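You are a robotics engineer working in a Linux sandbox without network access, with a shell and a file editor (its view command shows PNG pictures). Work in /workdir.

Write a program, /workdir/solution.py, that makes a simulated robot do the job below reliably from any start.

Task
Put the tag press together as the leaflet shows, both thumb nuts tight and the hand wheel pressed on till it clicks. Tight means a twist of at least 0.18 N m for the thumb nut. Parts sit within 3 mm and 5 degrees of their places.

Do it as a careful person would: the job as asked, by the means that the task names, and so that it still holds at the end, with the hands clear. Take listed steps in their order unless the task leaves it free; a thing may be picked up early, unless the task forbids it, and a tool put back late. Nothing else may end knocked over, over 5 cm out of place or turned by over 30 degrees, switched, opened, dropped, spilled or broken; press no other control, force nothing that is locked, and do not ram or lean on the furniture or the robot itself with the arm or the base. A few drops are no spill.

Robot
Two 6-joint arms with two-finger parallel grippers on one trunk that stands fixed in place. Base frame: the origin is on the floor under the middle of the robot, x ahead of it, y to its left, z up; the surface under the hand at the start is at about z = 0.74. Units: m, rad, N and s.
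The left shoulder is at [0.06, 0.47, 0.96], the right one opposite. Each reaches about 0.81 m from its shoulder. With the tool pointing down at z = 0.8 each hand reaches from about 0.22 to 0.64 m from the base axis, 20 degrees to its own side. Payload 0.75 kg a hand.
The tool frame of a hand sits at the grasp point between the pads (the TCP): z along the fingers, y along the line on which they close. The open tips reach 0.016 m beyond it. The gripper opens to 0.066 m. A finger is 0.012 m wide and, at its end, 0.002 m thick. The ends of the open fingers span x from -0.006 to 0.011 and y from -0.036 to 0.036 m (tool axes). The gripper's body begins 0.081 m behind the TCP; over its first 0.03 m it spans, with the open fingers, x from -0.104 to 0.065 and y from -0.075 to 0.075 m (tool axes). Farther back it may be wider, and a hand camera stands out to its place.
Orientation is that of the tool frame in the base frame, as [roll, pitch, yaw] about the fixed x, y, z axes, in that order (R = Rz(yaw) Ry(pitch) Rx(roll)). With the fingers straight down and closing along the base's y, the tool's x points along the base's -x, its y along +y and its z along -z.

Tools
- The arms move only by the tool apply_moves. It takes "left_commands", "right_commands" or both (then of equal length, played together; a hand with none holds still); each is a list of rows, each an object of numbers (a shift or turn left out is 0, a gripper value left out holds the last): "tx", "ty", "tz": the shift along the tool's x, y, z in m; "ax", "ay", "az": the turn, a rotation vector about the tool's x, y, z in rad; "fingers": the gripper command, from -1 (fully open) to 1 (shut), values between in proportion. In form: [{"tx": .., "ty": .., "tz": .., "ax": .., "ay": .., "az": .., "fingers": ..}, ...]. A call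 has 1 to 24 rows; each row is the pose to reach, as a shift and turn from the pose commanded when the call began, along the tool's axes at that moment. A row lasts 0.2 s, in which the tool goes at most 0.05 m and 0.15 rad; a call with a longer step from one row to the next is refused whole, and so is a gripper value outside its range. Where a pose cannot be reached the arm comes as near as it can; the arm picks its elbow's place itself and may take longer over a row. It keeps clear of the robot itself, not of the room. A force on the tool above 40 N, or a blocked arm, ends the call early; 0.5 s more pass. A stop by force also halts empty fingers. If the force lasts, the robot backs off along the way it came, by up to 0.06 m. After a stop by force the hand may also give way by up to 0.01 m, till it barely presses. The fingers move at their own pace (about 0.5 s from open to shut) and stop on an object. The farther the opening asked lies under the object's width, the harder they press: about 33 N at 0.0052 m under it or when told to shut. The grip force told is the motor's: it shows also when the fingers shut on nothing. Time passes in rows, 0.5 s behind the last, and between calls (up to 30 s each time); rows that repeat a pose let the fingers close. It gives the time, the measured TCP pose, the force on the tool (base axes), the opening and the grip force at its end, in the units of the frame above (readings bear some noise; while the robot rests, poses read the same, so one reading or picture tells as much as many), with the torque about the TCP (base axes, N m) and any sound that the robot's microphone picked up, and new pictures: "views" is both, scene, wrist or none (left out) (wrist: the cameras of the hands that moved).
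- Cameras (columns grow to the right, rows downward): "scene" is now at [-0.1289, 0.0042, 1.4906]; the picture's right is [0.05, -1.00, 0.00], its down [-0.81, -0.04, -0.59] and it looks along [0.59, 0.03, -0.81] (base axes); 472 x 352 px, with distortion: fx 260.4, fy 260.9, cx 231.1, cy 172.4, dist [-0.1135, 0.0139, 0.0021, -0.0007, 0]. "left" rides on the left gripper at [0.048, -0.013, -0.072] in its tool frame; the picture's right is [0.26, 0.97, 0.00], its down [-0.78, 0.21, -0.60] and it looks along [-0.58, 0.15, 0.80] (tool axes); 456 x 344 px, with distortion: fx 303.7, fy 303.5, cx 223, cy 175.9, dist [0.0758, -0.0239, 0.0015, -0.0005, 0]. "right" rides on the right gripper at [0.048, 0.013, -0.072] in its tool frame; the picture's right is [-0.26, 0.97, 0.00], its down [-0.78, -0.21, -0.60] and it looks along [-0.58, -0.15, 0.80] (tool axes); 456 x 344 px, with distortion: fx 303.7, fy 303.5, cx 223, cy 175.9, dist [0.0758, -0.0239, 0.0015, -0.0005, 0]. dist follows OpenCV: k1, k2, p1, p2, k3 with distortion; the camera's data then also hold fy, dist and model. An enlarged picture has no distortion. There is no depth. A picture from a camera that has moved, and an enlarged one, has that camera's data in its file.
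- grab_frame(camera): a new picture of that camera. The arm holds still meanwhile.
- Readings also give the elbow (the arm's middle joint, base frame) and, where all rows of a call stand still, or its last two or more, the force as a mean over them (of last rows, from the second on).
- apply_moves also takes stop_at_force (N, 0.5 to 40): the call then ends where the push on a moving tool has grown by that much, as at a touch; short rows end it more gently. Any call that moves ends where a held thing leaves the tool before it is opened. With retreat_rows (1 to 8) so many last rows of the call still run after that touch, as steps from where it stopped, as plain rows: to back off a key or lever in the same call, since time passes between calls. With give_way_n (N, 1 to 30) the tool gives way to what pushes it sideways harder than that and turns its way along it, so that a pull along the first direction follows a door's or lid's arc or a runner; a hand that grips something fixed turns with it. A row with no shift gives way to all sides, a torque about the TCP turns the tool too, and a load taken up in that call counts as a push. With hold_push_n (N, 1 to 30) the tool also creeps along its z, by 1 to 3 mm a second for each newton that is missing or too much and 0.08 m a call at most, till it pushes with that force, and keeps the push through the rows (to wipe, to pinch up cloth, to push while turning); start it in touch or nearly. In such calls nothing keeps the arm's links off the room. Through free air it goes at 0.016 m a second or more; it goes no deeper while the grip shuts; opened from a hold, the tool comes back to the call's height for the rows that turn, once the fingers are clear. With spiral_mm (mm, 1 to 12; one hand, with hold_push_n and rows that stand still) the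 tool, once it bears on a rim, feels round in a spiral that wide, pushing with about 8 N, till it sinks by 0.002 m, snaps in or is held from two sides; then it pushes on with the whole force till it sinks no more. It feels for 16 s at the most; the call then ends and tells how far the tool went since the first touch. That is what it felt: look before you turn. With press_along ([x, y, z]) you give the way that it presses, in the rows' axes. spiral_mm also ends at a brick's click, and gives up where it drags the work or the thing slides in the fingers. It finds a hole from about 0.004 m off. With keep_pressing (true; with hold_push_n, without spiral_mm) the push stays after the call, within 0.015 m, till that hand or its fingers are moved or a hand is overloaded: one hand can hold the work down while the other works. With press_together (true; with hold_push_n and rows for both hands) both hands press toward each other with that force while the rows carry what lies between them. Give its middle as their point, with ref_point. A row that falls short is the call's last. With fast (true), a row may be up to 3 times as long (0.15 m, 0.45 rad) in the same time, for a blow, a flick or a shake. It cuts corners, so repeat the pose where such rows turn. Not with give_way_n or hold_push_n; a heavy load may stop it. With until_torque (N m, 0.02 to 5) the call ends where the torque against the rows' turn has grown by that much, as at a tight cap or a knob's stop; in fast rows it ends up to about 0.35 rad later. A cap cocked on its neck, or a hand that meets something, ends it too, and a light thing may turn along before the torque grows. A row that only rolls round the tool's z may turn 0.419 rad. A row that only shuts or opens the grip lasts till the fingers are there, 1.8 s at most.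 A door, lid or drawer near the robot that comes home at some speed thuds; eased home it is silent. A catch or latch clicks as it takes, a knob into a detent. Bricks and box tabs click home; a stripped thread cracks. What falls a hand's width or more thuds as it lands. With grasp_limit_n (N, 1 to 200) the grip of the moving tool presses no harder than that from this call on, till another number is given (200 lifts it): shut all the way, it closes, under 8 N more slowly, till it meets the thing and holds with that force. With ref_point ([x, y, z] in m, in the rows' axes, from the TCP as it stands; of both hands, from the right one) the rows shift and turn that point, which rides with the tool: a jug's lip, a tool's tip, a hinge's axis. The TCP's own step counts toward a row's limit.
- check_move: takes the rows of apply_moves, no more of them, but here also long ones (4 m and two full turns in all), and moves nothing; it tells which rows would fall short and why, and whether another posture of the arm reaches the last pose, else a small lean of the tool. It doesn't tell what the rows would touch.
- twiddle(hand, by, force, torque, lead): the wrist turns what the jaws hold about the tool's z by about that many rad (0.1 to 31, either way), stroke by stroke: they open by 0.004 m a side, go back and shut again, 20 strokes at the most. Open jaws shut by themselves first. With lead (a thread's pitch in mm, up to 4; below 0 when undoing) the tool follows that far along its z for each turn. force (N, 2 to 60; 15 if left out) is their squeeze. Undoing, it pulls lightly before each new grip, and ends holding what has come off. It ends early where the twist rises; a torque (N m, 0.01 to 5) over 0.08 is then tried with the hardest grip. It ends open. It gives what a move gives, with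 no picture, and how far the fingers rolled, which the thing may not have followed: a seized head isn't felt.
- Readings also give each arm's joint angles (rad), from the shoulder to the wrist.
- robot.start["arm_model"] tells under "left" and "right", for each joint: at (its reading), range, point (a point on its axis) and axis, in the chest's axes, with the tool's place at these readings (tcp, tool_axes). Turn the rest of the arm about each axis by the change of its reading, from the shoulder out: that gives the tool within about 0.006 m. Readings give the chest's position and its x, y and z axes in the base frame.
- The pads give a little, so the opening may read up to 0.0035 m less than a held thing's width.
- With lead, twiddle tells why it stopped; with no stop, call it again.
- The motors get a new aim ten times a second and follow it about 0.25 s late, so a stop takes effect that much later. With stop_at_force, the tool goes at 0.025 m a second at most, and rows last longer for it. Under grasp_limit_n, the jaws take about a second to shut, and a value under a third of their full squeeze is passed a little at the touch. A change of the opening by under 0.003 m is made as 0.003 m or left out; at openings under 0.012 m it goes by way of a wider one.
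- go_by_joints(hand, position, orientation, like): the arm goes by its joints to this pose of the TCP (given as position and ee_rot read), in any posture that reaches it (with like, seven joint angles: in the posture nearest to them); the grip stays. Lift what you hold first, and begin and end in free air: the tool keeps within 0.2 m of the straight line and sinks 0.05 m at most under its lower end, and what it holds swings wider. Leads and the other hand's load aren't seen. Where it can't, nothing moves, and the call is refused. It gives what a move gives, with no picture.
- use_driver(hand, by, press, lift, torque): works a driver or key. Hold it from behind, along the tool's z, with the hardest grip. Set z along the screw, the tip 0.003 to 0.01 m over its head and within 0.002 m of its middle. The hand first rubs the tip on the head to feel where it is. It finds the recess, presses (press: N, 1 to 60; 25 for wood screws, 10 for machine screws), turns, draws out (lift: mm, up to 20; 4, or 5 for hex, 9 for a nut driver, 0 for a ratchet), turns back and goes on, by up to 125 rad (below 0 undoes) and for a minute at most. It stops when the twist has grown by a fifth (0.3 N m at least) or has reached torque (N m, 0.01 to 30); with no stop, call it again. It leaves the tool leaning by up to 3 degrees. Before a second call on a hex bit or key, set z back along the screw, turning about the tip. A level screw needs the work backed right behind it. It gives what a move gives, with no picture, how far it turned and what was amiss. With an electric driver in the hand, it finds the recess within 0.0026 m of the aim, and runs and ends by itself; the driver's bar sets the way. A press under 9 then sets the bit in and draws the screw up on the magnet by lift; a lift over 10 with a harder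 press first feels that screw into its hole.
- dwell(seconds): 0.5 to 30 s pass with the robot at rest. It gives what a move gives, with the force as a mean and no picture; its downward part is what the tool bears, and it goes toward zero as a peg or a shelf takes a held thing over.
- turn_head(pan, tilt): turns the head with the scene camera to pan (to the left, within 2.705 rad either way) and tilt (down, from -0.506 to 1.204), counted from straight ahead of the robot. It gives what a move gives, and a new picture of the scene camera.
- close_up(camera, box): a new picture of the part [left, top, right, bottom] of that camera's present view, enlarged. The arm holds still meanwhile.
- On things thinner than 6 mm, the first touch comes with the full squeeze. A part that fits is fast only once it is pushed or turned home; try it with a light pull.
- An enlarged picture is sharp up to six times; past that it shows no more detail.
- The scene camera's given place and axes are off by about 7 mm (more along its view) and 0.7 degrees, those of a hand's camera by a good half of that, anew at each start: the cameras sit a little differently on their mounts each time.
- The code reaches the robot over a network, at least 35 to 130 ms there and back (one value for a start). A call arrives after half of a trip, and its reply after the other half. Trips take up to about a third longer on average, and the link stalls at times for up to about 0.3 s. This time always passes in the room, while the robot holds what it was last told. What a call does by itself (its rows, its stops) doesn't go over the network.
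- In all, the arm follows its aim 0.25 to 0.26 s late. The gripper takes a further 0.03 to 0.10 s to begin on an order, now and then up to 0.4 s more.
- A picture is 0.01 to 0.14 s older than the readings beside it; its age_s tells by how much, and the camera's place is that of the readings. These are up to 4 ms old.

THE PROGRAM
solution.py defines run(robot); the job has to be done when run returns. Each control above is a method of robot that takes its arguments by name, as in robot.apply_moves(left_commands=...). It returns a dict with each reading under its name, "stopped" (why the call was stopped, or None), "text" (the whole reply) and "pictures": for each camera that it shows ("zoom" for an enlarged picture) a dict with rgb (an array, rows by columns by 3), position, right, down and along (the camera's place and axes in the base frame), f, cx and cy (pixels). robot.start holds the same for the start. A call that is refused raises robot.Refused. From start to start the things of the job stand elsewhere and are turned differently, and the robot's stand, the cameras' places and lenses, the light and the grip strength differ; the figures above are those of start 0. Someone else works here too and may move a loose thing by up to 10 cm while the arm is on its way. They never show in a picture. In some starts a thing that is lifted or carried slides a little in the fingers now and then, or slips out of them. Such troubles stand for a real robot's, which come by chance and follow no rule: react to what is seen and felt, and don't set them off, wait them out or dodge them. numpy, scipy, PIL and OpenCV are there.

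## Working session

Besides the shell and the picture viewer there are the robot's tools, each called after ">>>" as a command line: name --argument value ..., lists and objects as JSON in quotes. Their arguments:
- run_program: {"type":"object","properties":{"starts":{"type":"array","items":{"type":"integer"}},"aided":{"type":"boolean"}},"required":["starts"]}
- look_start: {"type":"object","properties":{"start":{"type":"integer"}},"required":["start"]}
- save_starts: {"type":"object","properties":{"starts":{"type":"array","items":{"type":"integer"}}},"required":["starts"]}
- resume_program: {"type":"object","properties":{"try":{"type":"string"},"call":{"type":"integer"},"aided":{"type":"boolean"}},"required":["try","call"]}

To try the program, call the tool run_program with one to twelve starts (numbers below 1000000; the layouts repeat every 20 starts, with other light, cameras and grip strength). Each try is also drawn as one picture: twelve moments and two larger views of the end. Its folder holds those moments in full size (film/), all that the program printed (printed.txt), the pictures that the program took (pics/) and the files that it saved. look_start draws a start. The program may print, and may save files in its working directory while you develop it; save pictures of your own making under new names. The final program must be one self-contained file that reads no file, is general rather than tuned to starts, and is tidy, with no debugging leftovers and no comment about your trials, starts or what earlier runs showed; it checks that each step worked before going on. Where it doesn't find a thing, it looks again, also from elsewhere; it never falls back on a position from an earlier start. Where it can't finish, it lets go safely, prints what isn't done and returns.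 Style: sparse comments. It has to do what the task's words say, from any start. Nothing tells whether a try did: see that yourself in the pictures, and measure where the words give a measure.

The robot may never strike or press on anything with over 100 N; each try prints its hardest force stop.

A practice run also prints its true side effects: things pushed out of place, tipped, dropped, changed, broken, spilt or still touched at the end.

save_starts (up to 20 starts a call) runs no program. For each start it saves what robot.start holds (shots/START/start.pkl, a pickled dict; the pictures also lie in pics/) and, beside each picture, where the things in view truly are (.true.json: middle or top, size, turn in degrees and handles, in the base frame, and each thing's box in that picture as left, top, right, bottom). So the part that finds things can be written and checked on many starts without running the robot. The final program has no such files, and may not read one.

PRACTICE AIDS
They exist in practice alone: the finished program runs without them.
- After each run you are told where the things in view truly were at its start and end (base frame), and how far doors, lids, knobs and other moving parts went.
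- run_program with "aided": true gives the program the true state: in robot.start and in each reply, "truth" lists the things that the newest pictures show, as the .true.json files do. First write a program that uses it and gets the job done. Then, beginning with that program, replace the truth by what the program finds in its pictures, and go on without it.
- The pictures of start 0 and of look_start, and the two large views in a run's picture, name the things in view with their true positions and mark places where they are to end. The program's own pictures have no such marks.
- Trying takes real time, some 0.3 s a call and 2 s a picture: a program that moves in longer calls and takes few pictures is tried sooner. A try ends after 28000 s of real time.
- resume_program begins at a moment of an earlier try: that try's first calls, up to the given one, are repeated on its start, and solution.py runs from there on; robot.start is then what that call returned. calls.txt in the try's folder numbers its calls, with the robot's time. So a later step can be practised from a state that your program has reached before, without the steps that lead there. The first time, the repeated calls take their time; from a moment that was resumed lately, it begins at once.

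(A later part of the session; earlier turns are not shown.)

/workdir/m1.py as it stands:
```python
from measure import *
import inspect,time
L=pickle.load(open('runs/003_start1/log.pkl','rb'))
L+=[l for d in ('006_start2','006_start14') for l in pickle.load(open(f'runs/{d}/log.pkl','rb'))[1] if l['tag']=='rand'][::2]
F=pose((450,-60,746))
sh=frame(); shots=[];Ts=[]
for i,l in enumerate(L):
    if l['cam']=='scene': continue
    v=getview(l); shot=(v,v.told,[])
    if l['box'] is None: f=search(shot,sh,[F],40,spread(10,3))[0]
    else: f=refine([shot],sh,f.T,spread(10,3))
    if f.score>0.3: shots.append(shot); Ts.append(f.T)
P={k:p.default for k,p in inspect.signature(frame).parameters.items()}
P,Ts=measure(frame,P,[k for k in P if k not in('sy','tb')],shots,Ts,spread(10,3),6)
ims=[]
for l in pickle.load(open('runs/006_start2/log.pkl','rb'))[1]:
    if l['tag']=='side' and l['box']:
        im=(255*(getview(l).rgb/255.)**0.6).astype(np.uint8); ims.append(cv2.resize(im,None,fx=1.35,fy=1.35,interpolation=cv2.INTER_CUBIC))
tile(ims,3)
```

```bash
cd /workdir && cat src/c_fit.py src/e_kin.py src/f_arm.py
```

```text
# ---------------------------------------------------------------- fitting shapes to pictures

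class Fit:
    def __init__(self, T, score=0.0, count=0, info=None):
        self.T, self.score, self.count, self.info = T, score, count, info


def spread(shift, angle):
    """The information matrix of a guess with these standard deviations (mm, degrees), one or three each."""
    return np.diag(1 / np.r_[np.ones(3) * shift, np.ones(3) * angle * DEG] ** 2)


def edge_rows(view, cam, T, P, normal):
    """Pixels of the points, and how they move along their normals as the pose T is nudged."""
    C = apply(inv(cam) @ T, P)
    z = np.maximum(C[:, 2], 1)
    n = normal * view.f
    g = np.c_[n / z[:, None], -(n * C[:, :2]).sum(1) / z ** 2] @ cam[:3, :3].T
    return view.project(C), np.c_[g, np.cross(P @ T[:3, :3].T, g)]


def refine(shots, shape, T, prior, guess=None, reaches=(6, 3, 2)):
    """Fits a shape's pose to the edges in several pictures, each as (view, its pose, occluders)."""
    guess = T if guess is None else guess
    H, score, count = 0 * prior, 0.0, 0
    for reach in reaches:
        found = []
        for view, cam, others in shots:
            back = inv(cam)
            P, uv, normal = view.outline(shape, back @ T, [(s, back @ U, g) for s, U, g in others])
            if len(P):
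                found.append((view, cam, P, uv, normal) + view.find_edges(uv, normal, reach + 1))
        count = sum(len(f[2]) for f in found)
        if count < 8:
            return Fit(T, 0.0, count, 0 * prior)
        for width in np.geomspace(reach + 1, max(reach / 2, 1.3), 4):
            H, b, score = 0 * prior, -prior @ offset(T, guess), 0.0
            for view, cam, P, uv, normal, shifts, strength in found:
                now, J = edge_rows(view, cam, T, P, normal)
                gap = shifts - ((now - uv) * normal).sum(1)[:, None]
                weight = strength / (strength + 0.02) * np.maximum(1 - (gap / width) ** 2, 0) ** 2
                weight[strength < 0.008] = 0
                k = np.arange(len(P)), weight.argmax(1)
                w = weight[k] * min(1.0, 60 / len(P) + 0.1)
                H = H + (J.T * w) @ J / (width / 2) ** 2
                b = b + (J.T * w) @ gap[k] / (width / 2) ** 2
                score += weight[k].sum()
            T = nudged(T, np.linalg.solve(H + prior, b))
    return Fit(T, score / count, count, H)


def best_shifts(view, uv, normal, reach, blur):
    """Scores every shift of an outline by up to reach pixels. Returns the scores and the step."""
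    step = max(1, int(blur))
    maps = view.widened(blur)
    bins = np.round(np.arctan2(normal[:, 1], normal[:, 0]) / (np.pi / 8)).astype(int) % 8
    s = np.arange(-(reach // step), reach // step + 1) * step
    x = np.clip(np.round(uv[:, 0]).astype(int)[:, None] + s + 1, 0, view.w + 1)
    y = np.clip(np.round(uv[:, 1]).astype(int)[:, None] + s + 1, 0, view.h + 1)
    return maps[bins[:, None, None], y[:, :, None], x[:, None, :]].mean(0), s


def peaks(score, count, apart=2):
    """Rows and columns of the highest local peaks."""
    score = np.where(score >= cv2.dilate(score, np.ones((3, 3), np.uint8)), score, -1)
    found = []
    while len(found) < count and score.max() > 0:
        row, col = np.unravel_index(score.argmax(), score.shape)
        score[max(row - apart, 0):row + apart + 1, max(col - apart, 0):col + apart + 1] = -1
        found.append((row, col))
    return found


def search(shot, shape, guesses, reach, prior, keep=4, blur=2):
    """Slides each guessed pose over the picture, and refines the best matches."""
    view, cam, others = shot
    back = inv(cam)
    others = [(s, back @ U, g) for s, U, g in others]
    starts = []
    for T in guesses:
        P, uv, normal = view.outline(shape, back @ T, others)
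        if len(P) < 12:
            continue
        every = max(1, len(P) // 200)
        score, s = best_shifts(view, uv[::every], normal[::every], reach, blur)
        depth = np.median(apply(back @ T, P)[:, 2])
        for r, c in peaks(score, 3):
            shift = cam[:3, :3] @ np.r_[[s[c], s[r]] / view.f * depth, 0]
            starts.append((score[r, c], pose(shift) @ T, T))
    starts.sort(key=lambda e: -e[0])
    fits = [refine([shot], shape, T, prior, guess, (3 * blur, 4, 2)) for _, T, guess in starts[:keep]]
    return sorted(fits, key=lambda f: -f.score) or [Fit(guesses[0], info=0 * prior)]


def on_level(view, cam, pixel, height):
    """The point at this height that a pixel shows."""
    ray = cam[:3, :3] @ view.rays(pixel)[0]
    return cam[:3, 3] + ray * (height - cam[2, 3]) / min(ray[2], -0.05)


def likeness(tone, colour):
    return np.exp(-0.5 * (((tone - colour[0]) / colour[1]) ** 2).sum(-1))


# ---------------------------------------------------------------- kinematics

def spin(axis, angles):
    """Rotations about one axis by many angles."""
    K = np.cross(np.eye(3), axis)
    a = np.asarray(angles, float)[..., None, None]
    return np.eye(3) + np.sin(a) * K + (1 - np.cos(a)) * (K @ K)


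def angle_about(axis, a, b):
    return np.arctan2(np.cross(a, b) @ axis, (a * b).sum(-1) - (a @ axis) * (b @ axis))


class Chain:
    """Forward and inverse kinematics of one arm, from the model that the robot gives."""
    JOINTS = [0, 1, 3, 4, 5, 6]

    def __init__(self, model, chest):
        given = {key: np.array(model[key], float)[self.JOINTS] for key in ('range', 'point', 'axis', 'at')}
        self.limits = given['range']
        self.points = apply(chest, 1000 * given['point'])
        self.axes = unit(given['axis']) @ chest[:3, :3].T
        axes = Rotation.from_matrix(np.array(model['tool_axes']).T).as_matrix()
        self.tool = chest @ pose(1000 * np.array(model['tcp']), axes)
        self.tool, self.points, self.axes = self.frames(-given['at'])
        self.shoulder, elbow, wrist = self.points[[1, 2, 4]]
        self.wrist = apply(inv(self.tool), wrist)
        self.upper, self.fore = elbow - self.shoulder, wrist - elbow
        self.length = np.linalg.norm(self.upper) + np.linalg.norm(self.fore)

    def frames(self, q):
        """The tool's pose, and each joint's point and axis."""
        T, points, axes = np.eye(4), [], []
        for p, a, angle in zip(self.points, self.axes, q):
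            points.append(apply(T, p))
            axes.append(T[:3, :3] @ a)
            R = rot(a * angle)
            T = T @ pose(p - R @ p, R)
        return T @ self.tool, np.array(points), np.array(axes)

    def forward(self, q):
        return self.frames(q)[0]

    def inverse(self, T):
        """Joint angles (elbow up, wrist bent down) for one pose or many, and the reach left over."""
        A = self.axes
        w = T[..., :3, :3] @ self.wrist + T[..., :3, 3] - self.shoulder
        stretch = np.linalg.norm(w, axis=-1)
        a, b = np.linalg.norm(self.upper), np.linalg.norm(self.fore)
        q0 = angle_about(A[0], np.cross(A[1], EZ), w)
        q2 = np.arccos(np.clip((stretch ** 2 - a * a - b * b) / (2 * a * b), -1, 1))
        q2 = q2 - angle_about(A[2], self.upper, self.fore)
        R = spin(A[0], q0)
        q1 = angle_about(A[1], self.upper + spin(A[2], q2) @ self.fore, (w[..., None, :] @ R)[..., 0, :])
        R = np.swapaxes(R @ spin(A[1], q1) @ spin(A[2], q2), -1, -2) @ T[..., :3, :3] @ self.tool[:3, :3].T
        q4 = np.arccos(np.clip((R @ A[5]) @ A[5], -1, 1))
        q3 = angle_about(A[3], spin(A[4], q4) @ A[5], R @ A[5])
        R = np.swapaxes(spin(A[3], q3) @ spin(A[4], q4), -1, -2) @ R
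        return np.stack([q0, q1, q2, q3, q4, angle_about(A[5], A[4], R @ A[4])], -1), self.length - stretch


# ---------------------------------------------------------------- the arms

class Trouble(Exception):
    """A step went wrong in a way that another try may mend."""


class Slipped(Trouble):
    pass


class Arm:
    """One arm. Poses are true ones in the frame's axes; joint angles are those of the readings."""
    # joint offsets, base, camera mount, sag of shoulder, elbow and wrist
    UNCERTAIN = np.r_[np.array([1, 1, 1, 2, 2, 3]) * DEG, 10, 10, 10, np.array([0.4, 0.4, 0.8]) * DEG,
                      5, 5, 5, np.full(3, 0.5 * DEG), np.full(4, 0.5 * DEG)]
    # how far the joints hang below their command, and how far friction holds them back
    SAG = np.array([0, 0.75, 0.55, 0, 0, 0]) * DEG
    PLAY = np.array([0.33, 0.55, 0.3, 0.08, 0.08, 0.25]) * DEG
    STIFFNESS = np.array([43, 265, 227, 10, 37, 10.4])

    def __init__(self, robot, name):
        start = robot.start
        self.robot, self.name = robot, name
        self.side = 1 if name == 'left' else -1
        chest = pose(1000 * np.array(start['chest position']), np.array(start['chest axes']).T)
        self.chain = Chain(start['arm_model'][name], chest)
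        self.read(start)
        self.aim, self.load, self.fingers = self.q, 0, -1.0
        self.lens = View(start['pictures'][name])
        self.told_mount = inv(self.reading) @ self.lens.told
        self.mount, self.origin, self.nudge = self.told_mount, np.eye(4), np.eye(4)
        self.errors, self.sightings = np.zeros(len(self.UNCERTAIN)), []
        self.held = self.grip = self.in_hand = None
        self._hands = {}
        self.home = self.chain.inverse(pose((270, 420 * self.side, 1000), DOWN))[0]

    def read(self, reply):
        get = lambda key: np.array(reply[f'{self.name}_{key}'], float)
        self.reading = pose(1000 * get('position'), Rotation.from_euler('xyz', get('ee_rot')).as_matrix())
        q, joints = self.chain.inverse(self.reading)[0], get('joint angles')[Chain.JOINTS]
        self.q = q if np.abs(q - joints).max() < 0.02 else joints
        self.width, self.force, self.moment = 1000 * float(get('width')), get('ft_force'), get('moment')
        self.reply = reply

    # calibration

    def bent(self, q, errors):
        _, points, axes = self.chain.frames(q)
        lever = np.cross(points[5] - points, -EZ)
        sag = (lever * axes).sum(1)[1:5] / [500, 300, 100, 100]
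        return errors[:6] + np.r_[0, errors[18:] * sag, 0]

    def base(self, errors):
        return pose(self.chain.shoulder) @ screw(errors[6:12]) @ pose(-self.chain.shoulder)

    def model(self, q, errors):
        """The camera's pose in the robot's base frame."""
        return self.base(errors) @ self.chain.forward(q + self.bent(q, errors)) @ self.told_mount @ screw(errors[12:18])

    def camera(self, q=None):
        return self.origin @ self.nudge @ self.model(self.q if q is None else q, self.errors)

    def tool(self, q=None):
        return self.camera(q) @ inv(self.mount)

    def rough_joints(self, T):
        """Joint angles for one tool pose or many, sag left out, and the reach left over."""
        e = self.errors
        q, spare = self.chain.inverse(inv(self.origin @ self.nudge @ self.base(e)) @ T @ self.mount
                                      @ inv(self.told_mount @ screw(e[12:18])))
        return q - e[:6], spare

    def joints(self, T):
        q = self.rough_joints(T)[0]
        return q + self.errors[:6] - self.bent(q + self.errors[:6] - self.bent(q, self.errors), self.errors)

    def strain(self, T):
        """How awkward it is to hold the tool so: 0 is easy, infinite is out of reach."""
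        q, spare = self.rough_joints(T)
        room = np.minimum(q - self.chain.limits[:, 0], self.chain.limits[:, 1] - q).min(-1) / DEG
        bend, roll = q[..., 4] / DEG, np.abs(q[..., 3]) / DEG
        cost = sum(np.maximum(1 - x, 0) ** 2 * 3 for x in ((spare - 4) / 30, (room - 6) / 20, (bend - 12) / 25))
        return np.where((spare > 4) & (room > 6) & (bend > 12) & (roll < 125), cost, np.inf)

    def within_reach(self, T):
        """The pose, drawn toward the shoulder if it lies too far out."""
        for _ in range(3):
            spare = self.rough_joints(T)[1]
            if spare < 3.5:
                inward = apply(self.origin, self.chain.shoulder) - apply(T, self.chain.wrist)
                T = pose(unit(inward * [1, 1, 0]) * (4 - spare)) @ T
        return T

    def calibrate(self, camera, info):
        """Takes in the camera's measured pose; info is in the camera's axes."""
        camera, floor = inv(self.origin) @ camera, np.linalg.inv(spread(0.25, 0.12))
        weight = np.linalg.cholesky(np.linalg.inv(np.linalg.inv(info + spread(30, 10)) + floor)).T
        self.sightings = [s for s in self.sightings if np.abs(s[0] - self.q).max() > 3 * DEG][-15:]
        self.sightings.append((self.q, inv(camera), weight))

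        def misfit(x):
            return np.concatenate([w @ twist(back @ self.model(q, x * self.UNCERTAIN))
                                   for q, back, w in self.sightings] + [x])

        x = self.errors / self.UNCERTAIN
        for _ in range(2 if len(self.sightings) < 4 else 1):
            r = misfit(x)
            J = np.array([misfit(x + d) - r for d in 1e-3 * np.eye(len(x))]).T / 1e-3
            x = x - np.linalg.lstsq(J, r, rcond=None)[0]
        self.errors = x * self.UNCERTAIN
        model = self.model(self.q, self.errors)
        rest = np.linalg.solve(info + spread(0.4, 0.15), info @ twist(inv(model) @ camera))
        self.nudge = model @ screw(rest) @ inv(model)

    def hand(self, width=None):
        """The fingers' shape, the palm's shape, and points on both."""
        width = round(self.width if width is None else width)
        if width not in self._hands:
            fingers, palm = finger_solids(width), palm_solids(self.told_mount[:3, 3])
            self._hands[width] = (Shape(fingers), Shape(palm), surface_points(fingers, 4), surface_points(palm, 10))
        return self._hands[width]

    def bulk(self):
        """Points on the hand and on what it holds, in the tool's axes."""
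        held = [apply(self.in_hand, self.held.kind.points)] if self.held else []
        return np.vstack([self.hand()[2][::3], self.hand()[3]] + held)

    # moving

    def play(self, aims, **options):
        """Sends joint aims, one row each. Returns why the call was stopped, if it was."""
        for first in range(0, len(aims), 24):
            chunk, back, rows = aims[first:first + 24], inv(self.chain.forward(self.aim - self.SAG)), []
            for aim in chunk:
                x = twist(back @ self.chain.forward(aim - self.SAG)) * [0.001, 0.001, 0.001, 1, 1, 1]
                rows.append(dict(zip(('tx', 'ty', 'tz', 'ax', 'ay', 'az', 'fingers'), map(float, [*x, self.fingers]))))
            self.read(self.robot.apply_moves(**{f'{self.name}_commands': rows}, **options))
            self.aim = chunk[-1]
            stopped = self.reply['stopped']
            if stopped:
                self.aim, self.load = self.q, 0
                note('stopped', self.name, stopped)  #dev
                return stopped
        return None

    def rows_along(self, aims, pace):
        """Fills in aims on the way, at most pace mm a row."""
        rows, last = [], self.aim
        for aim in aims:
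            x = twist(inv(self.chain.forward(last)) @ self.chain.forward(aim))
            n = int(max(np.linalg.norm(x[:3]) / pace, np.linalg.norm(aim - last) / min(0.11, 0.03 + pace / 300))) + 1
            while True:
                part = [last + (aim - last) * k / n for k in range(n + 1)]
                T = [self.chain.forward(q - self.SAG) for q in part]
                steps = np.array([twist(inv(a) @ b) for a, b in zip(T, T[1:])]).reshape(n, 2, 3)
                if (np.linalg.norm(steps, axis=2) < [46, 0.138]).all():
                    break
                n += 1
            rows += part[1:]
            last = aim
        return rows

    def wind_up(self, force, point):
        """How far the aims must lead the joints for a point in the hand to push with this force."""
        T, points, axes = self.chain.frames(self.q)
        return np.cross(axes, apply(T, point) - points) @ (force @ self.origin[:3, :3]) / 1000 / self.STIFFNESS

    def aims_for(self, path, force=None):
        """Aims for a path of joint angles, each joint led by what its friction takes.

        Without a force the hand counts as free, and what it is off its aim by is put down to sag.
        """
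        lead, last, aims = np.clip(self.aim - self.load - self.q, -self.PLAY, self.PLAY), self.q, []
        if force is None:
            self.aim, self.load = self.q + lead + self.load, 0
        else:
            self.load = self.wind_up(force, self.in_hand[:3, 3] if self.held else PAD)
        for q in path:
            lead, last = np.where(np.abs(q - last) > 0.08 * DEG, np.sign(q - last) * self.PLAY, lead), q
            aims.append(q + lead + self.load)
        return aims

    def line(self, A, B, step=12.0):
        """Joint angles along the straight way from tool pose A to B."""
        x = twist(inv(A) @ B)
        n = int(max(np.linalg.norm(x[:3]) / step, np.linalg.norm(x[3:]) / 0.08)) + 1
        return [self.joints(self.within_reach(A @ screw(x * (k + 1) / n))) for k in range(n)]

    def run(self, path, pace, force=None):
        stopped = self.play(self.rows_along(self.aims_for(path, force), pace))
        if self.held and (self.width < self.grip.width - 6 or stopped and 'left' in stopped):
            raise Slipped(f'the {self.held.kind.name} slipped out of the fingers')
        if stopped:
            raise Trouble(f'the {self.name} arm was stopped: {stopped}')

    def move(self, T, pace=13.0, force=None):
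        self.run(self.line(self.tool(), T), pace, force)

    def ease(self):
        """Stops pushing."""
        self.load = 0
        self.play(self.rows_along([self.q], 10))

    def set_opening(self, width):
        self.fingers = float(np.clip(1 - 2 * width / FULL_OPENING, -1, 1))

    def open_to(self, width):
        self.set_opening(width)
        self.play([self.aim])

    def look(self):
        return View(self.robot.grab_frame(camera=self.name)['pictures'][self.name])
```

```bash
cd /workdir && cat src/g_scene.py src/h_bench.py
```

```text
# ---------------------------------------------------------------- finding things with the scene camera

class Scene:
    """Where everything is. The frame's axes serve as the world's: the board's top is at height 0."""
    NEAR = (-20, 0), (-20, 200), (-20, -220)
    FAR = (-230, 230), (-230, -230), (0, 480), (0, -480)

    def __init__(self, robot):
        self.robot, self.parts, self.stands = robot, [], []
        self.wide = self.camera = self.board_tone = None

    def things(self, *skip):
        return [(FRAME, WORLD)] + [(p.kind.shape, p.T) for p in self.parts if p not in skip]

    def seated(self):
        return [p for p in self.parts if p.seat is not None]

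    def support(self, xy):
        """The height of the top that a thing would lie on there."""
        column = np.c_[np.tile(xy[:2], (112, 1)), np.arange(112) + 0.5]
        solid = FRAME.holds(column)
        for p in self.seated():
            solid |= p.kind.shape.holds(apply(inv(p.T), column))
        if solid.any():
            return column[solid, 2].max() + 0.5
        return 0.0 if (np.abs(xy[:2] - BOARD_MIDDLE) < BOARD_HALF).all() else -BOARD_THICKNESS

    def close_up(self, pixel, zoom):
        size = np.array([self.wide.w, self.wide.h])
        half = size / zoom / 2
        middle = np.clip(pixel, half, size - half)
        box = [int(v) for v in np.r_[middle - half, middle + half]]
        return View(self.robot.close_up(camera='scene', box=box)['pictures']['zoom'])

    def close_up_of(self, point, zoom=4):
        return self.close_up(self.wide.project(apply(inv(self.camera), point)), zoom)

    def find_frame(self):
        """Places the scene camera by the frame. Returns the pose of the robot's base."""
        for pan, tilt in ((0, 0.95), (0.5, 0.9), (-0.5, 0.9), (0, 0.7)):
            self.wide = wide = View(self.robot.turn_head(pan=pan, tilt=tilt)['pictures']['scene'])
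            tone = wide.tone - np.median(wide.tone, (0, 1))
            pink = cv2.blur(((tone[..., 1] > 0.3) & (tone[..., 2] < 0)).astype(np.float32), (21, 21))
            for row, col in peaks(pink, 3, 21):
                view = self.close_up(np.array([col, row]), 4)
                middle = on_level(wide, wide.told, (col, row), TABLE_HEIGHT + 40)
                guesses = [pose((*middle[:2], TABLE_HEIGHT + BOARD_THICKNESS), rot(EZ * yaw * DEG))
                           for yaw in range(-40, 41, 5)]
                fit = search((view, view.told, []), FRAME, guesses, 40, spread((30, 30, 8), (0.8, 0.8, 10)))[0]
                snap('frame', view, view.told, [(FRAME, fit.T)], f'{fit.score:.2f}')  #dev
                if fit.score > 0.43:
                    level = pose((*fit.T[:2, 3], TABLE_HEIGHT + BOARD_THICKNESS), rot(EZ * yaw_of(fit.T)))
                    self.camera = inv(fit.T) @ view.told
                    bare = view.cover(BOARD, inv(self.camera)) & ~view.cover(FRAME, inv(self.camera))
                    self.board_tone = np.median(view.tone[bare], 0)
                    return inv(level)
        raise Trouble('the press frame was not found')

    def foreground(self, view):
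        """The pixels that show neither board, table, frame nor a seated part."""
        back, tone = inv(self.camera), view.tone - self.board_tone
        board = view.cover(BOARD, back).astype(np.uint8)
        table = np.median(tone[board == 0], 0) if (board == 0).any() else np.zeros(3)
        rim = np.ones((7, 7), np.uint8)
        known = (cv2.dilate(board, rim) > 0) & (np.linalg.norm(tone / (0.3, 0.06, 0.06), axis=2) < 1)
        known |= (cv2.erode(board, rim) == 0) & (np.linalg.norm((tone - table) / (0.17, 0.07, 0.07), axis=2) < 1)
        for shape, T, colour in [(FRAME, WORLD, PINK)] + [(p.kind.shape, p.T, p.kind.colour) for p in self.seated()]:
            known |= (cv2.dilate(view.cover(shape, back @ T).astype(np.uint8), rim) > 0) & (likeness(tone, colour) > 0.02)
        return ~known & view.cover(WORK_AREA, back)

    def lying_poses(self, kind, view, cam, pixel, step):
        """The poses in which a part seen at this pixel may lie."""
        guesses = []
        for lie in kind.lies:
            turned = [turn(EZ, yaw) @ lie for yaw in kind.yaws(lie, step)]
            for level in LEVELS:
                spot = on_level(view, cam, pixel, level + lie[2, 3])
                if any(abs(self.support(spot[:2] + d) - level) < 2 for d in ((0, 0), (8, 8), (-8, 8), (8, -8), (-8, -8))):
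                    guesses += [pose((*spot[:2], level or kind.lift)) @ T for T in turned]
            spot = on_level(view, cam, pixel, lie[2, 3] - 2)
            out = spot[:2] - BOARD_MIDDLE
            beyond = np.abs(out) - BOARD_HALF
            for k in np.nonzero(beyond > -kind.radius)[0]:
                if lie is kind.lies[0] and beyond.max() < kind.radius < 40:
                    axis = np.cross(EZ, np.eye(3)[k] * np.sign(out[k]))
                    guesses += [pose(spot, rot(axis * tilt * DEG) @ T[:3, :3]) for T in turned for tilt in (20, 40)]
        return guesses

    def candidates(self, kind, view, free):
        match = likeness(view.tone - self.board_tone, kind.colour)
        size = int(min(kind.radius, 40) * 1.3 * view.f[0] / np.linalg.norm(self.camera[:3, 3])) | 1
        near, far = (cv2.GaussianBlur((match * free).astype(np.float32), (0, 0), size / k) for k in (3, 1))
        blurred = near - 1.5 * far
        found = []
        for row, col in peaks(blurred, 4 + len(kind.seats), size):
            if blurred[row, col] < 0.05:
                break
            guesses = self.lying_poses(kind, view, self.camera, (col, row), 15 if kind.radius < 40 else 6)
            shot = view, self.camera, [(s, T, 0.5) for s, T in self.things()]
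            for fit in search(shot, kind.shape, guesses or [WORLD], int(kind.radius / 2 + 6),
                              spread((15, 15, 1.5), (4, 4, 15)), keep=8):
                covered = view.cover(kind.shape, inv(self.camera) @ fit.T)
                whole = view.inside(view.project(apply(inv(self.camera) @ fit.T, kind.shape.points))).mean()
                around = (cv2.dilate(covered.astype(np.uint8), np.ones((13, 13), np.uint8)) > 0) & ~covered
                if covered.any():
                    fit.score *= whole * np.sqrt(min(1, (match * (0.3 + 0.7 * free))[covered].mean() / 0.55))
                    fit.score *= 1 - (match * free)[around].mean()
                    found.append(fit)
        return found

    def survey(self):
        """Looks for every part that is not yet in its seat."""
        views = []
        for spots in (self.NEAR, self.FAR):
            views += [self.close_up_of((*spot, 20)) for spot in spots]
            self.parts = self.seated()
            free = [self.foreground(view) for view in views]
            for kind in (BED, BRIDGE, WHEEL, BLOCK, BLACK_ROLLER, NUT, BEARING, STEEL_ROLLER):
                if not self.missing(kind):
                    continue
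                fits = [fit for view, mask in zip(views, free) for fit in self.candidates(kind, view, mask)]
                for fit in sorted(fits, key=lambda f: -f.score):
                    core = apply(fit.T, 0.8 * kind.points[::5])
                    if any(s.holds(apply(inv(T), core)).mean() > 0.08 for s, T in self.things()):
                        continue
                    note('survey', kind.name, fit.score, fit.count, tw(fit.T), 'taken' if fit.score > 0.3 and self.missing(kind) else '')  #dev
                    if fit.score < 0.3 or not self.missing(kind):
                        break
                    self.parts.append(Part(kind, fit.T))
                    for view, mask in zip(views, free):
                        mask &= ~view.cover(kind.shape, inv(self.camera) @ fit.T)
            if not any(self.missing(kind) for kind in KINDS):
                break
        self.stands = self.stands or [(p.kind.stand, pose((*p.T[:2, 3], 0), rot(EZ * yaw_of(p.T))))
                                      for p in self.parts if p.kind.stand]
        for view in views[1:]: snap('survey', view, self.camera, self.things())  #dev

    def missing(self, kind):
        return len(kind.seats) - sum(p.kind is kind for p in self.parts)


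# ---------------------------------------------------------------- moving among the things, and the hands' cameras

class Bench(Scene):
    def __init__(self, robot):
        super().__init__(robot)
        self.arms, self.origin = [Arm(robot, 'left'), Arm(robot, 'right')], None

    def set_origin(self, origin):
        self.origin = origin
        for arm in self.arms:
            arm.origin = origin

    def track_frame(self):
        """Takes note if the board has slid."""
        view = self.close_up_of((0, 0, 40))
        shot = view, self.camera, [(s, T, 0.6) for s, T in self.things()[1:]]
        fit = search(shot, FRAME, [WORLD], 24, spread((15, 15, 0.05), (0.02, 0.02, 4)), keep=2)[0]
        note('track', fit.score, fit.count, tw(fit.T))  #dev
        if fit.score > 0.4 and np.linalg.norm(twist(fit.T) * [1, 1, 0, 0, 0, 100]) > 0.8:
            back = inv(pose((*fit.T[:2, 3], 0), rot(EZ * yaw_of(fit.T))))
            self.camera = back @ self.camera
            self.set_origin(back @ self.origin)

    def gap(self, P, *skip):
        """How near the points come to anything, up to 20 mm."""
        x, _, z = P.T
        gap = min(20, z.min() + BOARD_THICKNESS, (LEAFLET_FOOT + LEAFLET_LEAN * z - x).min() + 5)
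        for shape, T in [(BOARD, WORLD)] + self.stands + self.things(*skip):
            Q = apply(inv(T), P)
            near = ((Q > shape.low - gap) & (Q < shape.high + gap)).all(1)
            if near.any():
                gap = min(gap, shape.depth(Q[near]).min())
        return gap

    def hand_gaps(self, arm, T, width, part=None):
        """The room round the fingers, and round the rest of the hand, but for the part itself."""
        fingers, _, on_fingers, on_palm = arm.hand(width)
        corners = apply(inv(T), np.vstack([apply(U, shape.points) for shape, U in self.things(part)]))
        corners = corners[(np.abs(corners) < 85).all(1)]
        poke = fingers.depth(corners).min() if len(corners) else 20
        return min(poke, self.gap(apply(T, on_fingers), part)), self.gap(apply(T, on_palm), part)

    def travel(self, arm, T):
        """Takes the tool to a pose in free air, over whatever is in the way."""
        for other in self.arms:
            if other is not arm:
                self.park(other)
        P, start = arm.bulk(), arm.tool()
        ends = [(apply(U, P), self.gap(apply(U, P))) for U in (start, T)]
        for height in (0, 25, 50, 75, 100, 120, 140, 165, 200):
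            A, B = (arm.within_reach(raised(U, max(0, height - Q[:, 2].min()))) for U, (Q, _) in zip((start, T), ends))
            a, b = arm.joints(A), arm.joints(B)
            n = int(np.abs(b - a) @ [600, 600, 450, 200, 200, 120] / 22) + 1
            across = [a + (b - a) * (k + 1) / n for k in range(n)]
            up, down = arm.line(start, A, 20), arm.line(B, T, 20)
            needs = [min(ends[0][1] - 1.5, 4)] * len(up) + [min(ends[1][1] - 1.5, 4)] * len(down)
            needs += [min(14, ends[0][1] - 1 + 8 * k + height / 10, ends[1][1] - 1 + height / 10 + 8 * (n - 1 - k))
                      for k in range(n)]
            if all(self.gap(apply(arm.tool(q), P)) > need for q, need in zip(up + down + across, needs)):
                break
        note('travel', arm.name, tw(T), 'height', height)  #dev
        pace = 25 if arm.held else 40
        arm.run(up[-1:] + across[-1:] if len(up) < 3 else up + across[-1:], pace)
        if np.abs(offset(T, B)[:3]).max() > 1:
            arm.move(T, 20)

    def park(self, arm):
        if np.abs(arm.q - arm.home).max() > 5 * DEG:
            if self.origin is None:
                arm.run([arm.home], 40)
            else:
                arms, self.arms = self.arms, [arm]
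                try:
                    self.travel(arm, arm.tool(arm.home))
                finally:
                    self.arms = arms

    def shot(self, arm, view, *skip):
        """A hand's picture with everything that may hide what is sought in it."""
        tool = arm.tool()
        others = [(arm.hand()[0], tool, 1.5)] + [(s, T, 0.6) for s, T in self.things(*skip)[1:]]
        if arm.held:
            others.append((arm.held.kind.shape, tool @ arm.in_hand, 1.0))
        return view, arm.camera(), others

    def sight(self, arm, view):
        """Corrects the arm's calibration by what its camera shows of the frame."""
        shot = self.shot(arm, view)
        if len(arm.sightings) < 3:
            about = [shot[1] @ pose((0, 0, d)) @ turn(EZ, a * DEG) @ inv(shot[1]) for a in (-6, -3, 0, 3, 6) for d in (-12, 0, 12)]
            fit = search(shot, FRAME, about, 60, spread(20, 5), keep=6)[0]
        else:
            fit = search(shot, FRAME, [WORLD], 16, spread(3, 1), keep=2)[0]
        good = fit.count > 70 and fit.score > 0.4
        if fit.count > 70: snap('sight', view, shot[1], [(FRAME, fit.T, shot[2])], f'{fit.score:.2f} {fit.count} {tw(fit.T).round(1)}')  #dev
        if good:
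            camera = inv(fit.T) @ shot[1]
            R, t = camera[:3, :3], camera[:3, 3]
            carry = np.block([[R, np.cross(np.eye(3), t) @ R], [0 * R, R]])
            arm.calibrate(camera, carry.T @ fit.info @ carry)
        return good

    def sight_near(self, arm, T):
        """Corrects the calibration from the nearest place to this pose where the frame shows past the held part."""
        P, best = arm.bulk(), (-np.inf, None)
        around = [(arm.hand()[0], inv(arm.mount), 1.5), (arm.held.kind.shape, inv(arm.mount) @ arm.in_hand, 1.0)]
        shifts = [(x, y, z) for x in range(-75, 76, 25) for y in range(-75, 76, 25) for z in (5, 35)]
        for shift in sorted(shifts, key=np.linalg.norm):
            U, far = pose(shift) @ T, np.linalg.norm(shift) * 2.5
            if 260 - far < best[0]:
                break
            if arm.strain(U) < 4 and self.gap(apply(U, P)) > 10:
                back = inv(U @ arm.mount)
                seen = arm.lens.outline(FRAME, back, around + [(s, back @ W, 0.6) for s, W in self.things()[1:]])[0]
                if min(len(seen), 260) - far > best[0]:
                    best = min(len(seen), 260) - far, U
        if best[1] is not None:
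            self.travel(arm, best[1])
            self.sight(arm, arm.look())

    def calibrate(self, arm):
        """Looks at the frame from several sides, to learn where the hand and its camera truly are."""
        shoulder, stances = unit(apply(self.origin, arm.chain.shoulder) * [1, 1, 0]), []
        for yaw in range(-180, 180, 20):
            options = []
            for tilt in range(0, 51, 10):
                R = rot(np.cross(EZ, shoulder) * tilt * DEG) @ rot(EZ * yaw * DEG) @ DOWN
                T = pose((0, 0, 55), R) @ pose(-arm.mount[:3, 3] - 230 * arm.mount[:3, 2])
                T = raised(T, max(0, 150 - apply(T, arm.bulk())[:, 2].min()))
                if apply(T, arm.bulk())[:, 0].max() < 170:
                    options.append((arm.strain(T) + tilt / 100, tilt, T))
            if options and min(options)[0] < 2:
                stances.append(min(options)[2])
        stances.sort(key=lambda T: arm.joints(T)[5])
        chosen = np.linspace(0, len(stances) - 1, 5).round().astype(int) if stances else []
        views = []
        for k, index in enumerate(list(chosen) + list(range(1, len(stances), 3))):
            arm.set_opening((FULL_OPENING, 44, 24)[k % 3])
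            self.travel(arm, stances[index])
            views.append((arm.look(), finger_tips(arm.width)))
            if self.sight(arm, views[-1][0]) and len(arm.sightings) >= 5:
                break
        if len(arm.sightings) < 3:
            arm.sightings = []
            raise Trouble(f'the {arm.name} hand could not see the frame')
        arm.mount = pose(-self.find_fingers(arm, views)) @ arm.told_mount
        note('calibrated', arm.name, arm.errors[:6] / DEG, arm.errors[6:9], arm.errors[9:12] / DEG, arm.errors[12:15], arm.errors[15:] / DEG)  #dev

    @staticmethod
    def find_fingers(arm, views):
        """How far the fingertips lie from where the hand's camera expects them."""
        shots = [((view, arm.told_mount, []), tips) for view, tips in views]
        depths = [pose(d * arm.told_mount[:3, 2]) for d in range(-24, 25, 2)]
        guesses = [fit.T for shot, tips in shots for fit in search(shot, tips, depths, 40, spread(6, 0.05), keep=8)[:3]]
        trials = [[refine([shot], tips, T, spread(0.7, 0.05), reaches=(3, 2)) for shot, tips in shots] for T in guesses]
        best = max(trials, key=lambda fits: sum(fit.score for fit in fits))
        info = [fit.info[:3, :3] + 0.1 * np.eye(3) for fit in best]
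        for fits in sorted(trials, key=lambda fits: -sum(fit.score for fit in fits))[:6]: note('tips', np.array([f.score for f in fits]), np.mean([f.T[:3, 3] for f in fits], 0), np.std([f.T[:3, 3] for f in fits], 0))  #dev
        for (shot, tips), fit in zip(shots, best): snap('tips', shot[0], shot[1], [(tips, fit.T)], f'{fit.score:.2f}')  #dev
        return np.linalg.solve(sum(info), sum(w @ fit.T[:3, 3] for w, fit in zip(info, best)))

    def locate(self, arm, part, known=False):
        """Finds a loose part exactly, in a picture from the hand."""
        kind, view = part.kind, arm.look()
        self.sight(arm, view)
        _, cam, others = self.shot(arm, view, part)
        shot = view, cam, others + [(FRAME, WORLD, 0.6)]
        pixel = view.project(apply(inv(cam), part.T[:3, 3]))
        prior = spread((12, 12, 3), (5, 5, 12))
        fit = search(shot, kind.shape, [part.T], 36, prior, blur=3)[0]
        guesses = [] if known else self.lying_poses(kind, view, cam, pixel, 15 if kind.radius < 40 else 5)
        if guesses:
            other = search(shot, kind.shape, guesses, 36, prior, keep=10, blur=3)[0]
            other.T = kind.nearest(other.T, part.T)
            alike = np.linalg.norm(offset(other.T, part.T)[3:]) < 60 * DEG
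            note('  locate', fit.score, fit.count, 'other', other.score, other.count, alike)  #dev
            fit = other if other.score > fit.score + (0 if alike else 0.1) else fit
        flat, angle = kind.levelled(fit.T)
        level = min(LEVELS + (kind.lift,), key=lambda z: abs(fit.T[2, 3] - flat[2, 3] - z))
        if angle < 6 * DEG and abs(fit.T[2, 3] - flat[2, 3] - level) < 3.5:
            lying = refine([shot], kind.shape, fit.T, spread((5, 5, 0.3), (0.3, 0.3, 5)), raised(flat, level), (4, 2, 2))
            fit = lying if lying.score > 0.85 * fit.score else fit
        snap('locate', view, cam, [(kind.shape, fit.T, shot[2])], f'{fit.score:.2f} {fit.count} {(offset(fit.T, part.T) * [1, 1, 1, 57, 57, 57]).round(1)}')  #dev
        if fit.score < 0.33 or fit.count < 40:
            raise Trouble(f'the {kind.name} is not where it was seen')
        part.T = fit.T

    def check_hold(self, arm, view):
        """Measures how the held part sits in the fingers. Returns how far it had moved there."""
        kind, before = arm.held.kind, arm.in_hand
        shot = view, arm.mount, [(arm.hand()[0], WORLD, 1.2)]
        kept = refine([shot], kind.shape, before, spread((1.2, 0.5, 1.2), (0.8, 2, 0.8)))
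        turned = [pose(PAD) @ turn(EY, a * DEG) @ pose(-PAD) @ before for a in range(-24, 25, 4)]
        slid = search(shot, kind.shape, turned, 30, spread((6, 0.7, 6), (1, 5, 1)), keep=5)[0]
        fit = slid if slid.score * slid.count > 1.15 * kept.score * kept.count and slid.score > 0.35 else kept
        snap('hold', view, arm.mount, [(kind.shape, fit.T, shot[2])], f'{kept.score:.2f} {slid.score:.2f} {fit.count} {(offset(fit.T, before) * [1, 1, 1, 57, 57, 57]).round(1)}')  #dev
        if fit.score > 0.25:
            arm.in_hand = fit.T
        return np.linalg.norm(apply(arm.in_hand, kind.points) - apply(before, kind.points), axis=1).max()
```

```bash
cd /workdir && cat src/i_plan.py src/j_steps.py exp/m1.py
```

```text
# ---------------------------------------------------------------- choosing hands and grips

def viewing(tool, T):
    """One tool pose or many, drawn back and aside till the camera has a part at T in full view."""
    seen = np.einsum('...ji,...j->...i', tool[..., :3, :3], T[:3, 3] - tool[..., :3, 3])
    view = tool.copy()
    view[..., :3, 3] += tool[..., :3, 0] * (np.clip(seen[..., :1], -25, 25) + 22) - 55 * tool[..., :3, 2]
    return view


def opening(width, seated):
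    return min(width + (6 if seated else 11), FULL_OPENING)


class Stop:
    """A pose that a part may be taken from or brought to, with the cost of each hand, grip and twin there."""

    def __init__(self, bench, part, T, role, tools=None, arms=None, slack=0.0):
        self.bench, self.part, self.T, self.role, self.arms = bench, part, T, role, arms or bench.arms
        self.slack = slack
        kind = part.kind
        self.tools = T @ (kind.tools if tools is None else tools)
        self.cost = np.full((len(self.arms),) + self.tools.shape[:2], np.inf)
        self.checked = np.zeros(self.cost.shape, bool)
        for a, arm in enumerate(self.arms):
            lowest = (self.tools[..., 2, :3] @ arm.hand(30)[1].points.T).min(-1) + self.tools[..., 2, 3]
            tilt = np.arccos(np.clip(-self.tools[..., 2, 2], -1, 1)) / DEG
            use = (lowest > -3) & (tilt < (100 if kind is WHEEL and role == 'seat' else 66))
            if use.any():
                strain = np.max([arm.strain(U) for U in self.way(self.tools[use])], 0)
                self.cost[a][use] = strain + (tilt[use] / 60) ** 2

    def way(self, H):
        """The tool poses that go with gripping there."""
        kind = self.part.kind
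        if self.role != 'seat':
            return [H, raised(H, 20), viewing(H, self.T)]
        way = [pose(-kind.way * d) @ H for d in np.linspace(0, kind.rims[0] + 12, 4)]
        if kind is NUT:
            way += [self.T @ turn(EZ, -a * DEG) @ inv(self.T) @ way[2] for a in (30, 60, 90)]
        return way

    def check(self, a, g, t, width):
        """Adds what the hand would come near to the cost. Returns whether that was known already."""
        if self.checked[a, g, t]:
            return True
        self.checked[a, g, t] = True
        arm, H, seated = self.arms[a], self.tools[g, t], self.role == 'seat'
        own = self.part.kind.shape.depth(apply(inv(self.T) @ H, arm.hand(width)[3])).min()
        fingers, palm = 20, own + 1
        for k, U in enumerate(self.way(H)):
            looking = not seated and k == 2
            f, p = self.bench.hand_gaps(arm, U, FULL_OPENING if looking else opening(width, seated), self.part)
            fingers, palm = min(fingers, f - 6 * looking), min(palm, p - 4 * looking)
            if fingers < 0.4 - self.slack or palm < 3.5 - self.slack:
                self.cost[a, g, t] = np.inf
                return False
        self.cost[a, g, t] += 3 * max(1 - fingers / 5, 0) ** 2 + 3 * max(1 - palm / 14, 0) ** 2
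        return False


def free_spots(bench, part, lies):
    """Poses in which the part could be put down on the board."""
    kind, found = part.kind, []
    for x in (-122, -70, -15, 40):
        for y in range(-200, 201, 40):
            for lie in lies:
                for yaw in kind.yaws(lie, 30):
                    T = pose((x, y, 0)) @ turn(EZ, yaw) @ lie
                    P = apply(T, kind.points[::3]) * [1, 1, 0.2] + [0, 0, 12]
                    under = (np.abs(P[:, :2] - BOARD_MIDDLE) < BOARD_HALF - 4).all()
                    if under and bench.gap(P, part) > 11:
                        found.append(T)
    return found


def best_route(start, between, goals):
    """The cheapest chain of moves from start to a goal, each as (from, to, arm, grip), and its cost."""
    grips = start.part.kind.grips
    extra = np.array([g.cost for g in grips]) + 2.5
    stops = [start] + between + goals
    costs = np.array([s.cost.min(-1) for s in stops])
    while True:
        reached, trail, best = np.r_[0, np.full(len(stops) - 1, np.inf)], [], (np.inf, 0, 0)
        for hop in range(4 if between else 1):
            reached[1 + len(between):] = np.inf
            taken = (reached[:, None, None] + costs + extra).reshape(len(stops), -1)
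            brought = taken.min(0) + costs.reshape(len(stops), -1)
            trail.append((brought.argmin(1), taken.argmin(0)))
            reached = np.r_[np.inf, brought.min(1)[1:]]
            goal = 1 + len(between) + reached[1 + len(between):].argmin()
            best = min(best, (reached[goal], hop, goal))
        total, hop, to = best
        if not np.isfinite(total):
            return [], total
        route, known = [], True
        for hold, source in trail[hop::-1]:
            a, g = divmod(hold[to], len(grips))
            for k in (to, source[hold[to]]):
                known &= stops[k].check(a, g, stops[k].cost[a, g].argmin(), grips[g].width)
                costs[k, a, g] = stops[k].cost[a, g].min()
            route.insert(0, (stops[source[hold[to]]], stops[to], a, g))
            to = source[hold[to]]
        if known:
            return route, total


class Move:
    """One part to be carried by one hand to a seat or to a spot on the way."""

    def __init__(self, route, cost):
        start, self.to, a, g = route[0]
        self.part, self.arm, self.cost, self.hops = start.part, start.arms[a], cost, len(route)
        self.grip, self.tool = self.part.kind.grips[g], start.tools[g, start.cost[a, g].argmin()]


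class Planner:
    """Plans for one part; what lies round its seats and spots is worked out once."""

    def __init__(self, bench, part):
        self.bench, self.part, self.between = bench, part, None
        taken = [p.seat for p in bench.seated() if p.kind is part.kind]
        self.goals = [Stop(bench, part, T, 'seat') for k, T in enumerate(part.kind.seats) if k not in taken]

    def plan(self, stay=None, direct=False):
        part, kind = self.part, self.part.kind
        start = Stop(self.bench, part, part.T, 'start')
        if stay:
            q = stay.rough_joints(viewing(start.tools, part.T))[0]
            start.cost += 1.0
            start.cost[self.bench.arms.index(stay)] -= np.exp(-np.abs(q - stay.q).max(-1) / (12 * DEG))
        route, cost = best_route(start, [], self.goals)
        if cost > 9 and not direct:
            if self.between is None:
                flat, _ = kind.levelled(part.T)
                lies = kind.lies[:1] if abs(flat[2, 3] - kind.lies[0][2, 3]) < 0.1 and flat[2, 2] > 0 else kind.lies[:3]
                self.between = [Stop(self.bench, part, T, 'spot') for T in free_spots(self.bench, part, lies)]
            route, cost = best_route(start, self.between, self.goals)
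        return Move(route, cost) if route else None


# ---------------------------------------------------------------- the steps of the job

def carried(arm, goal, shift):
    """The tool pose that has the held part at its goal, but for a shift."""
    return pose(shift) @ goal @ inv(arm.in_hand)


def distance(arm, goal, way):
    return (goal - arm.tool() @ arm.in_hand)[:3, 3] @ way


class Assembly(Bench):
    def fetch(self, kind):
        """Picks up a loose part of this kind. Returns the move that it was taken for."""
        planners = [Planner(self, p) for p in self.parts if p.kind is kind and p.seat is None]
        options = [(move.cost, k, move) for k, move in enumerate(p.plan() for p in planners) if move]
        if not options:
            raise Trouble(f'no {kind.name} is in sight and in reach')
        _, k, move = min(options)
        for looks in range(4):
            arm, part = move.arm, move.part
            note('PLAN', kind.name, arm.name, move.cost, move.hops, move.to.role, tw(move.to.T)[:3], 'grip', tw(move.grip.T), 'tool', tw(move.tool))  #dev
            if not arm.sightings:
                self.calibrate(arm)
            arm.set_opening(FULL_OPENING)
            self.travel(arm, viewing(move.tool, part.T))
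            self.track_frame()
            self.locate(arm, part)
            move = planners[k].plan(stay=arm)
            if not move:
                break
            change = np.abs(arm.joints(viewing(move.tool, part.T)) - arm.q).max()
            if move.arm is arm and (change < 20 * DEG or looks):
                self.grasp(move)
                return move
        raise Trouble(f'no grip was found for the {kind.name}')

    def grasp(self, move):
        arm, part, grip = move.arm, move.part, move.grip
        on_part = inv(part.T) @ move.tool
        self.travel(arm, backed(move.tool, 28))
        self.locate(arm, part, known=True)
        tool = part.T @ on_part
        if np.linalg.norm(tool[:3, 3] - move.tool[:3, 3]) > 6:
            raise Trouble(f'the {part.kind.name} has moved')
        arm.open_to(opening(grip.width, False))
        for back in (18, 10, 4, 0):
            arm.move(raised(backed(tool, back), 0.7), 5)
        miss = twist(inv(tool) @ arm.tool())
        arm.open_to(0)
        arm.play([arm.aim] * 2)
        note('GRASP', part.kind.name, 'miss', tw(screw(miss)), 'after', tw(inv(tool) @ arm.tool()), 'width', arm.width, grip.width, arm.reply[f'{arm.name}_grip_force'])  #dev
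        if not -5.5 < arm.width - grip.width < 2.5:
            arm.open_to(opening(grip.width, False))
            arm.move(backed(tool, 40))
            raise Trouble(f'the fingers missed the {part.kind.name}')
        self.parts.remove(part)
        arm.held, arm.grip = part, grip
        arm.in_hand = inv(on_part @ screw(twist(inv(tool) @ arm.tool()) * [1, 0, 1, 0, 1, 0]))
        arm.move(raised(tool, 22), 7)
        self.check_hold(arm, arm.look())

    def watch(self, arm):
        """Measures anew how the held part and the frame lie before the hand."""
        view = arm.look()
        moved = self.check_hold(arm, view)
        self.sight(arm, view)
        return moved

    def best_turn(self, arm, stop):
        """The stop's pose, turned to suit the way that the held part sits in the fingers."""
        twins = arm.held.kind.twins
        again = Stop(self, arm.held, stop.T, stop.role, (twins @ inv(arm.in_hand))[None], [arm], slack=2.0)
        cost = again.cost[0, 0]
        while np.isfinite(cost.min()) and not again.check(0, 0, cost.argmin(), arm.grip.width):
            pass
        return stop.T @ twins[cost.argmin()] if np.isfinite(cost.min()) else None

    def let_go(self, arm, T, seated):
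        part = arm.held
        arm.ease()
        arm.held, part.T = None, T
        self.parts.append(part)
        arm.open_to(opening(arm.grip.width, seated))
        arm.play([arm.aim] * 2)

    def put_down(self, arm, T):
        self.travel(arm, carried(arm, T, 20 * EZ))
        self.watch(arm)
        self.feed(arm, T, -EZ, [])
        self.let_go(arm, T, False)
        arm.move(backed(arm.tool(), 30), 7)

    def feed(self, arm, goal, way, rims, shift=0):
        """Takes the held part along its way, past one rim after the other. Returns how far short it was held up."""
        kind = arm.held.kind
        for rim in rims + [0]:
            # a brass block has to pass the end of the steel roller
            aside = 1.5 * np.sign(goal[1, 3]) * EY if kind is BLOCK and rims and rim < 15 else 0 * way
            for mark in (rim + 4.5, rim - 4.5):
                while (short := distance(arm, goal, way)) > mark + 2.7:
                    step = mark if short < mark + 16 else short - 12
                    for force in (None, 3 * way + aside):
                        arm.move(carried(arm, goal, shift + aside * 0.5 - way * step), 4, force)
                        note('    feed', step, force is not None, offset(arm.tool() @ arm.in_hand, goal) * [1, 1, 1, 57.3, 57.3, 57.3], arm.force)  #dev
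                        if distance(arm, goal, way) < step + 2.7 + (step > mark):
                            break
                    else:
                        return distance(arm, goal, way)
        return distance(arm, goal, way)

    def insert(self, arm, goal):
        """Brings the held part to its seat; where it is held up, it is lifted and aimed anew."""
        kind = arm.held.kind
        way, across = kind.way, align(-EZ, kind.way)[:, :2]
        self.sight_near(arm, carried(arm, goal, -way * (kind.rims[0] + 20)))
        self.travel(arm, carried(arm, goal, -way * (kind.rims[0] + 20)))
        arm.move(carried(arm, goal, -way * (kind.rims[0] + 12)), 4)
        self.watch(arm)
        misses, nearest, shift = 0, np.inf, 0
        while (short := self.feed(arm, goal, way, kind.rims, shift)) > 1.7:
            misses, nearest = (0, short) if short < nearest - 3 else (misses + 1, nearest)
            if misses > 12:
                raise Trouble(f'the {kind.name} does not go in')
            note('  held up', short, misses)  #dev
            shift = across @ (0.6 * np.sqrt(misses) * np.array([np.cos(2.4 * misses), np.sin(2.4 * misses)]))
            arm.move(carried(arm, goal, shift - way * (short + 11)), 4, 0 * way)
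            if misses % 3 == 0:
                self.watch(arm)
        self.watch(arm)
        note('  home', offset(arm.tool() @ arm.in_hand, goal) * [1, 1, 1, 57.3, 57.3, 57.3])  #dev

    def inspect(self, arm, part):
        """Looks how far a part is off its seat."""
        view = arm.look()
        self.sight(arm, view)
        _, cam, others = self.shot(arm, view, part)
        shot = view, cam, others + [(FRAME, WORLD, 0.3)]
        fit = search(shot, part.kind.shape, [part.T], 14, spread(2.5, 3), keep=3)[0]
        off = offset(fit.T, part.T)
        snap('inspect', view, cam, [(part.kind.shape, fit.T, shot[2])], f'{fit.score:.2f} {fit.count} {(off * [1, 1, 1, 57, 57, 57]).round(1)}')  #dev
        return fit

    def fit_part(self, kind):
        move = self.fetch(kind)
        arm, part = move.arm, move.part
        goal = self.best_turn(arm, move.to)
        if goal is None:
            raise Trouble(f'the {kind.name} sits badly in the fingers')
        if move.to.role != 'seat':
            self.put_down(arm, goal)
            return
        self.insert(arm, goal)
        self.let_go(arm, goal, True)
        arm.move(pose(-kind.way * 12) @ arm.tool(), 4)
        arm.move(pose(-kind.way * max(kind.rims[0], 20)) @ goal @ inv(arm.in_hand), 8)
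        part.seat = next(k for k, T in enumerate(kind.seats) if T is move.to.T)
        self.inspect(arm, part)


def run(robot):
    robot = Counting(robot)
    if SAVED:
        job = restore(robot, SAVED)
    else:
        job = Assembly(robot)
        for arm in job.arms:
            job.park(arm)
        job.set_origin(job.find_frame())
        job.survey()
    try:
        for kind in KINDS[:6]:
            for _ in range(6):
                if sum(p.kind is kind for p in job.seated()) < len(kind.seats):
                    checkpoint(job)
                    note('=====', kind.name)
                    job.fit_part(kind)
    except Trouble as e:
        print(e)
    checkpoint(job)
```

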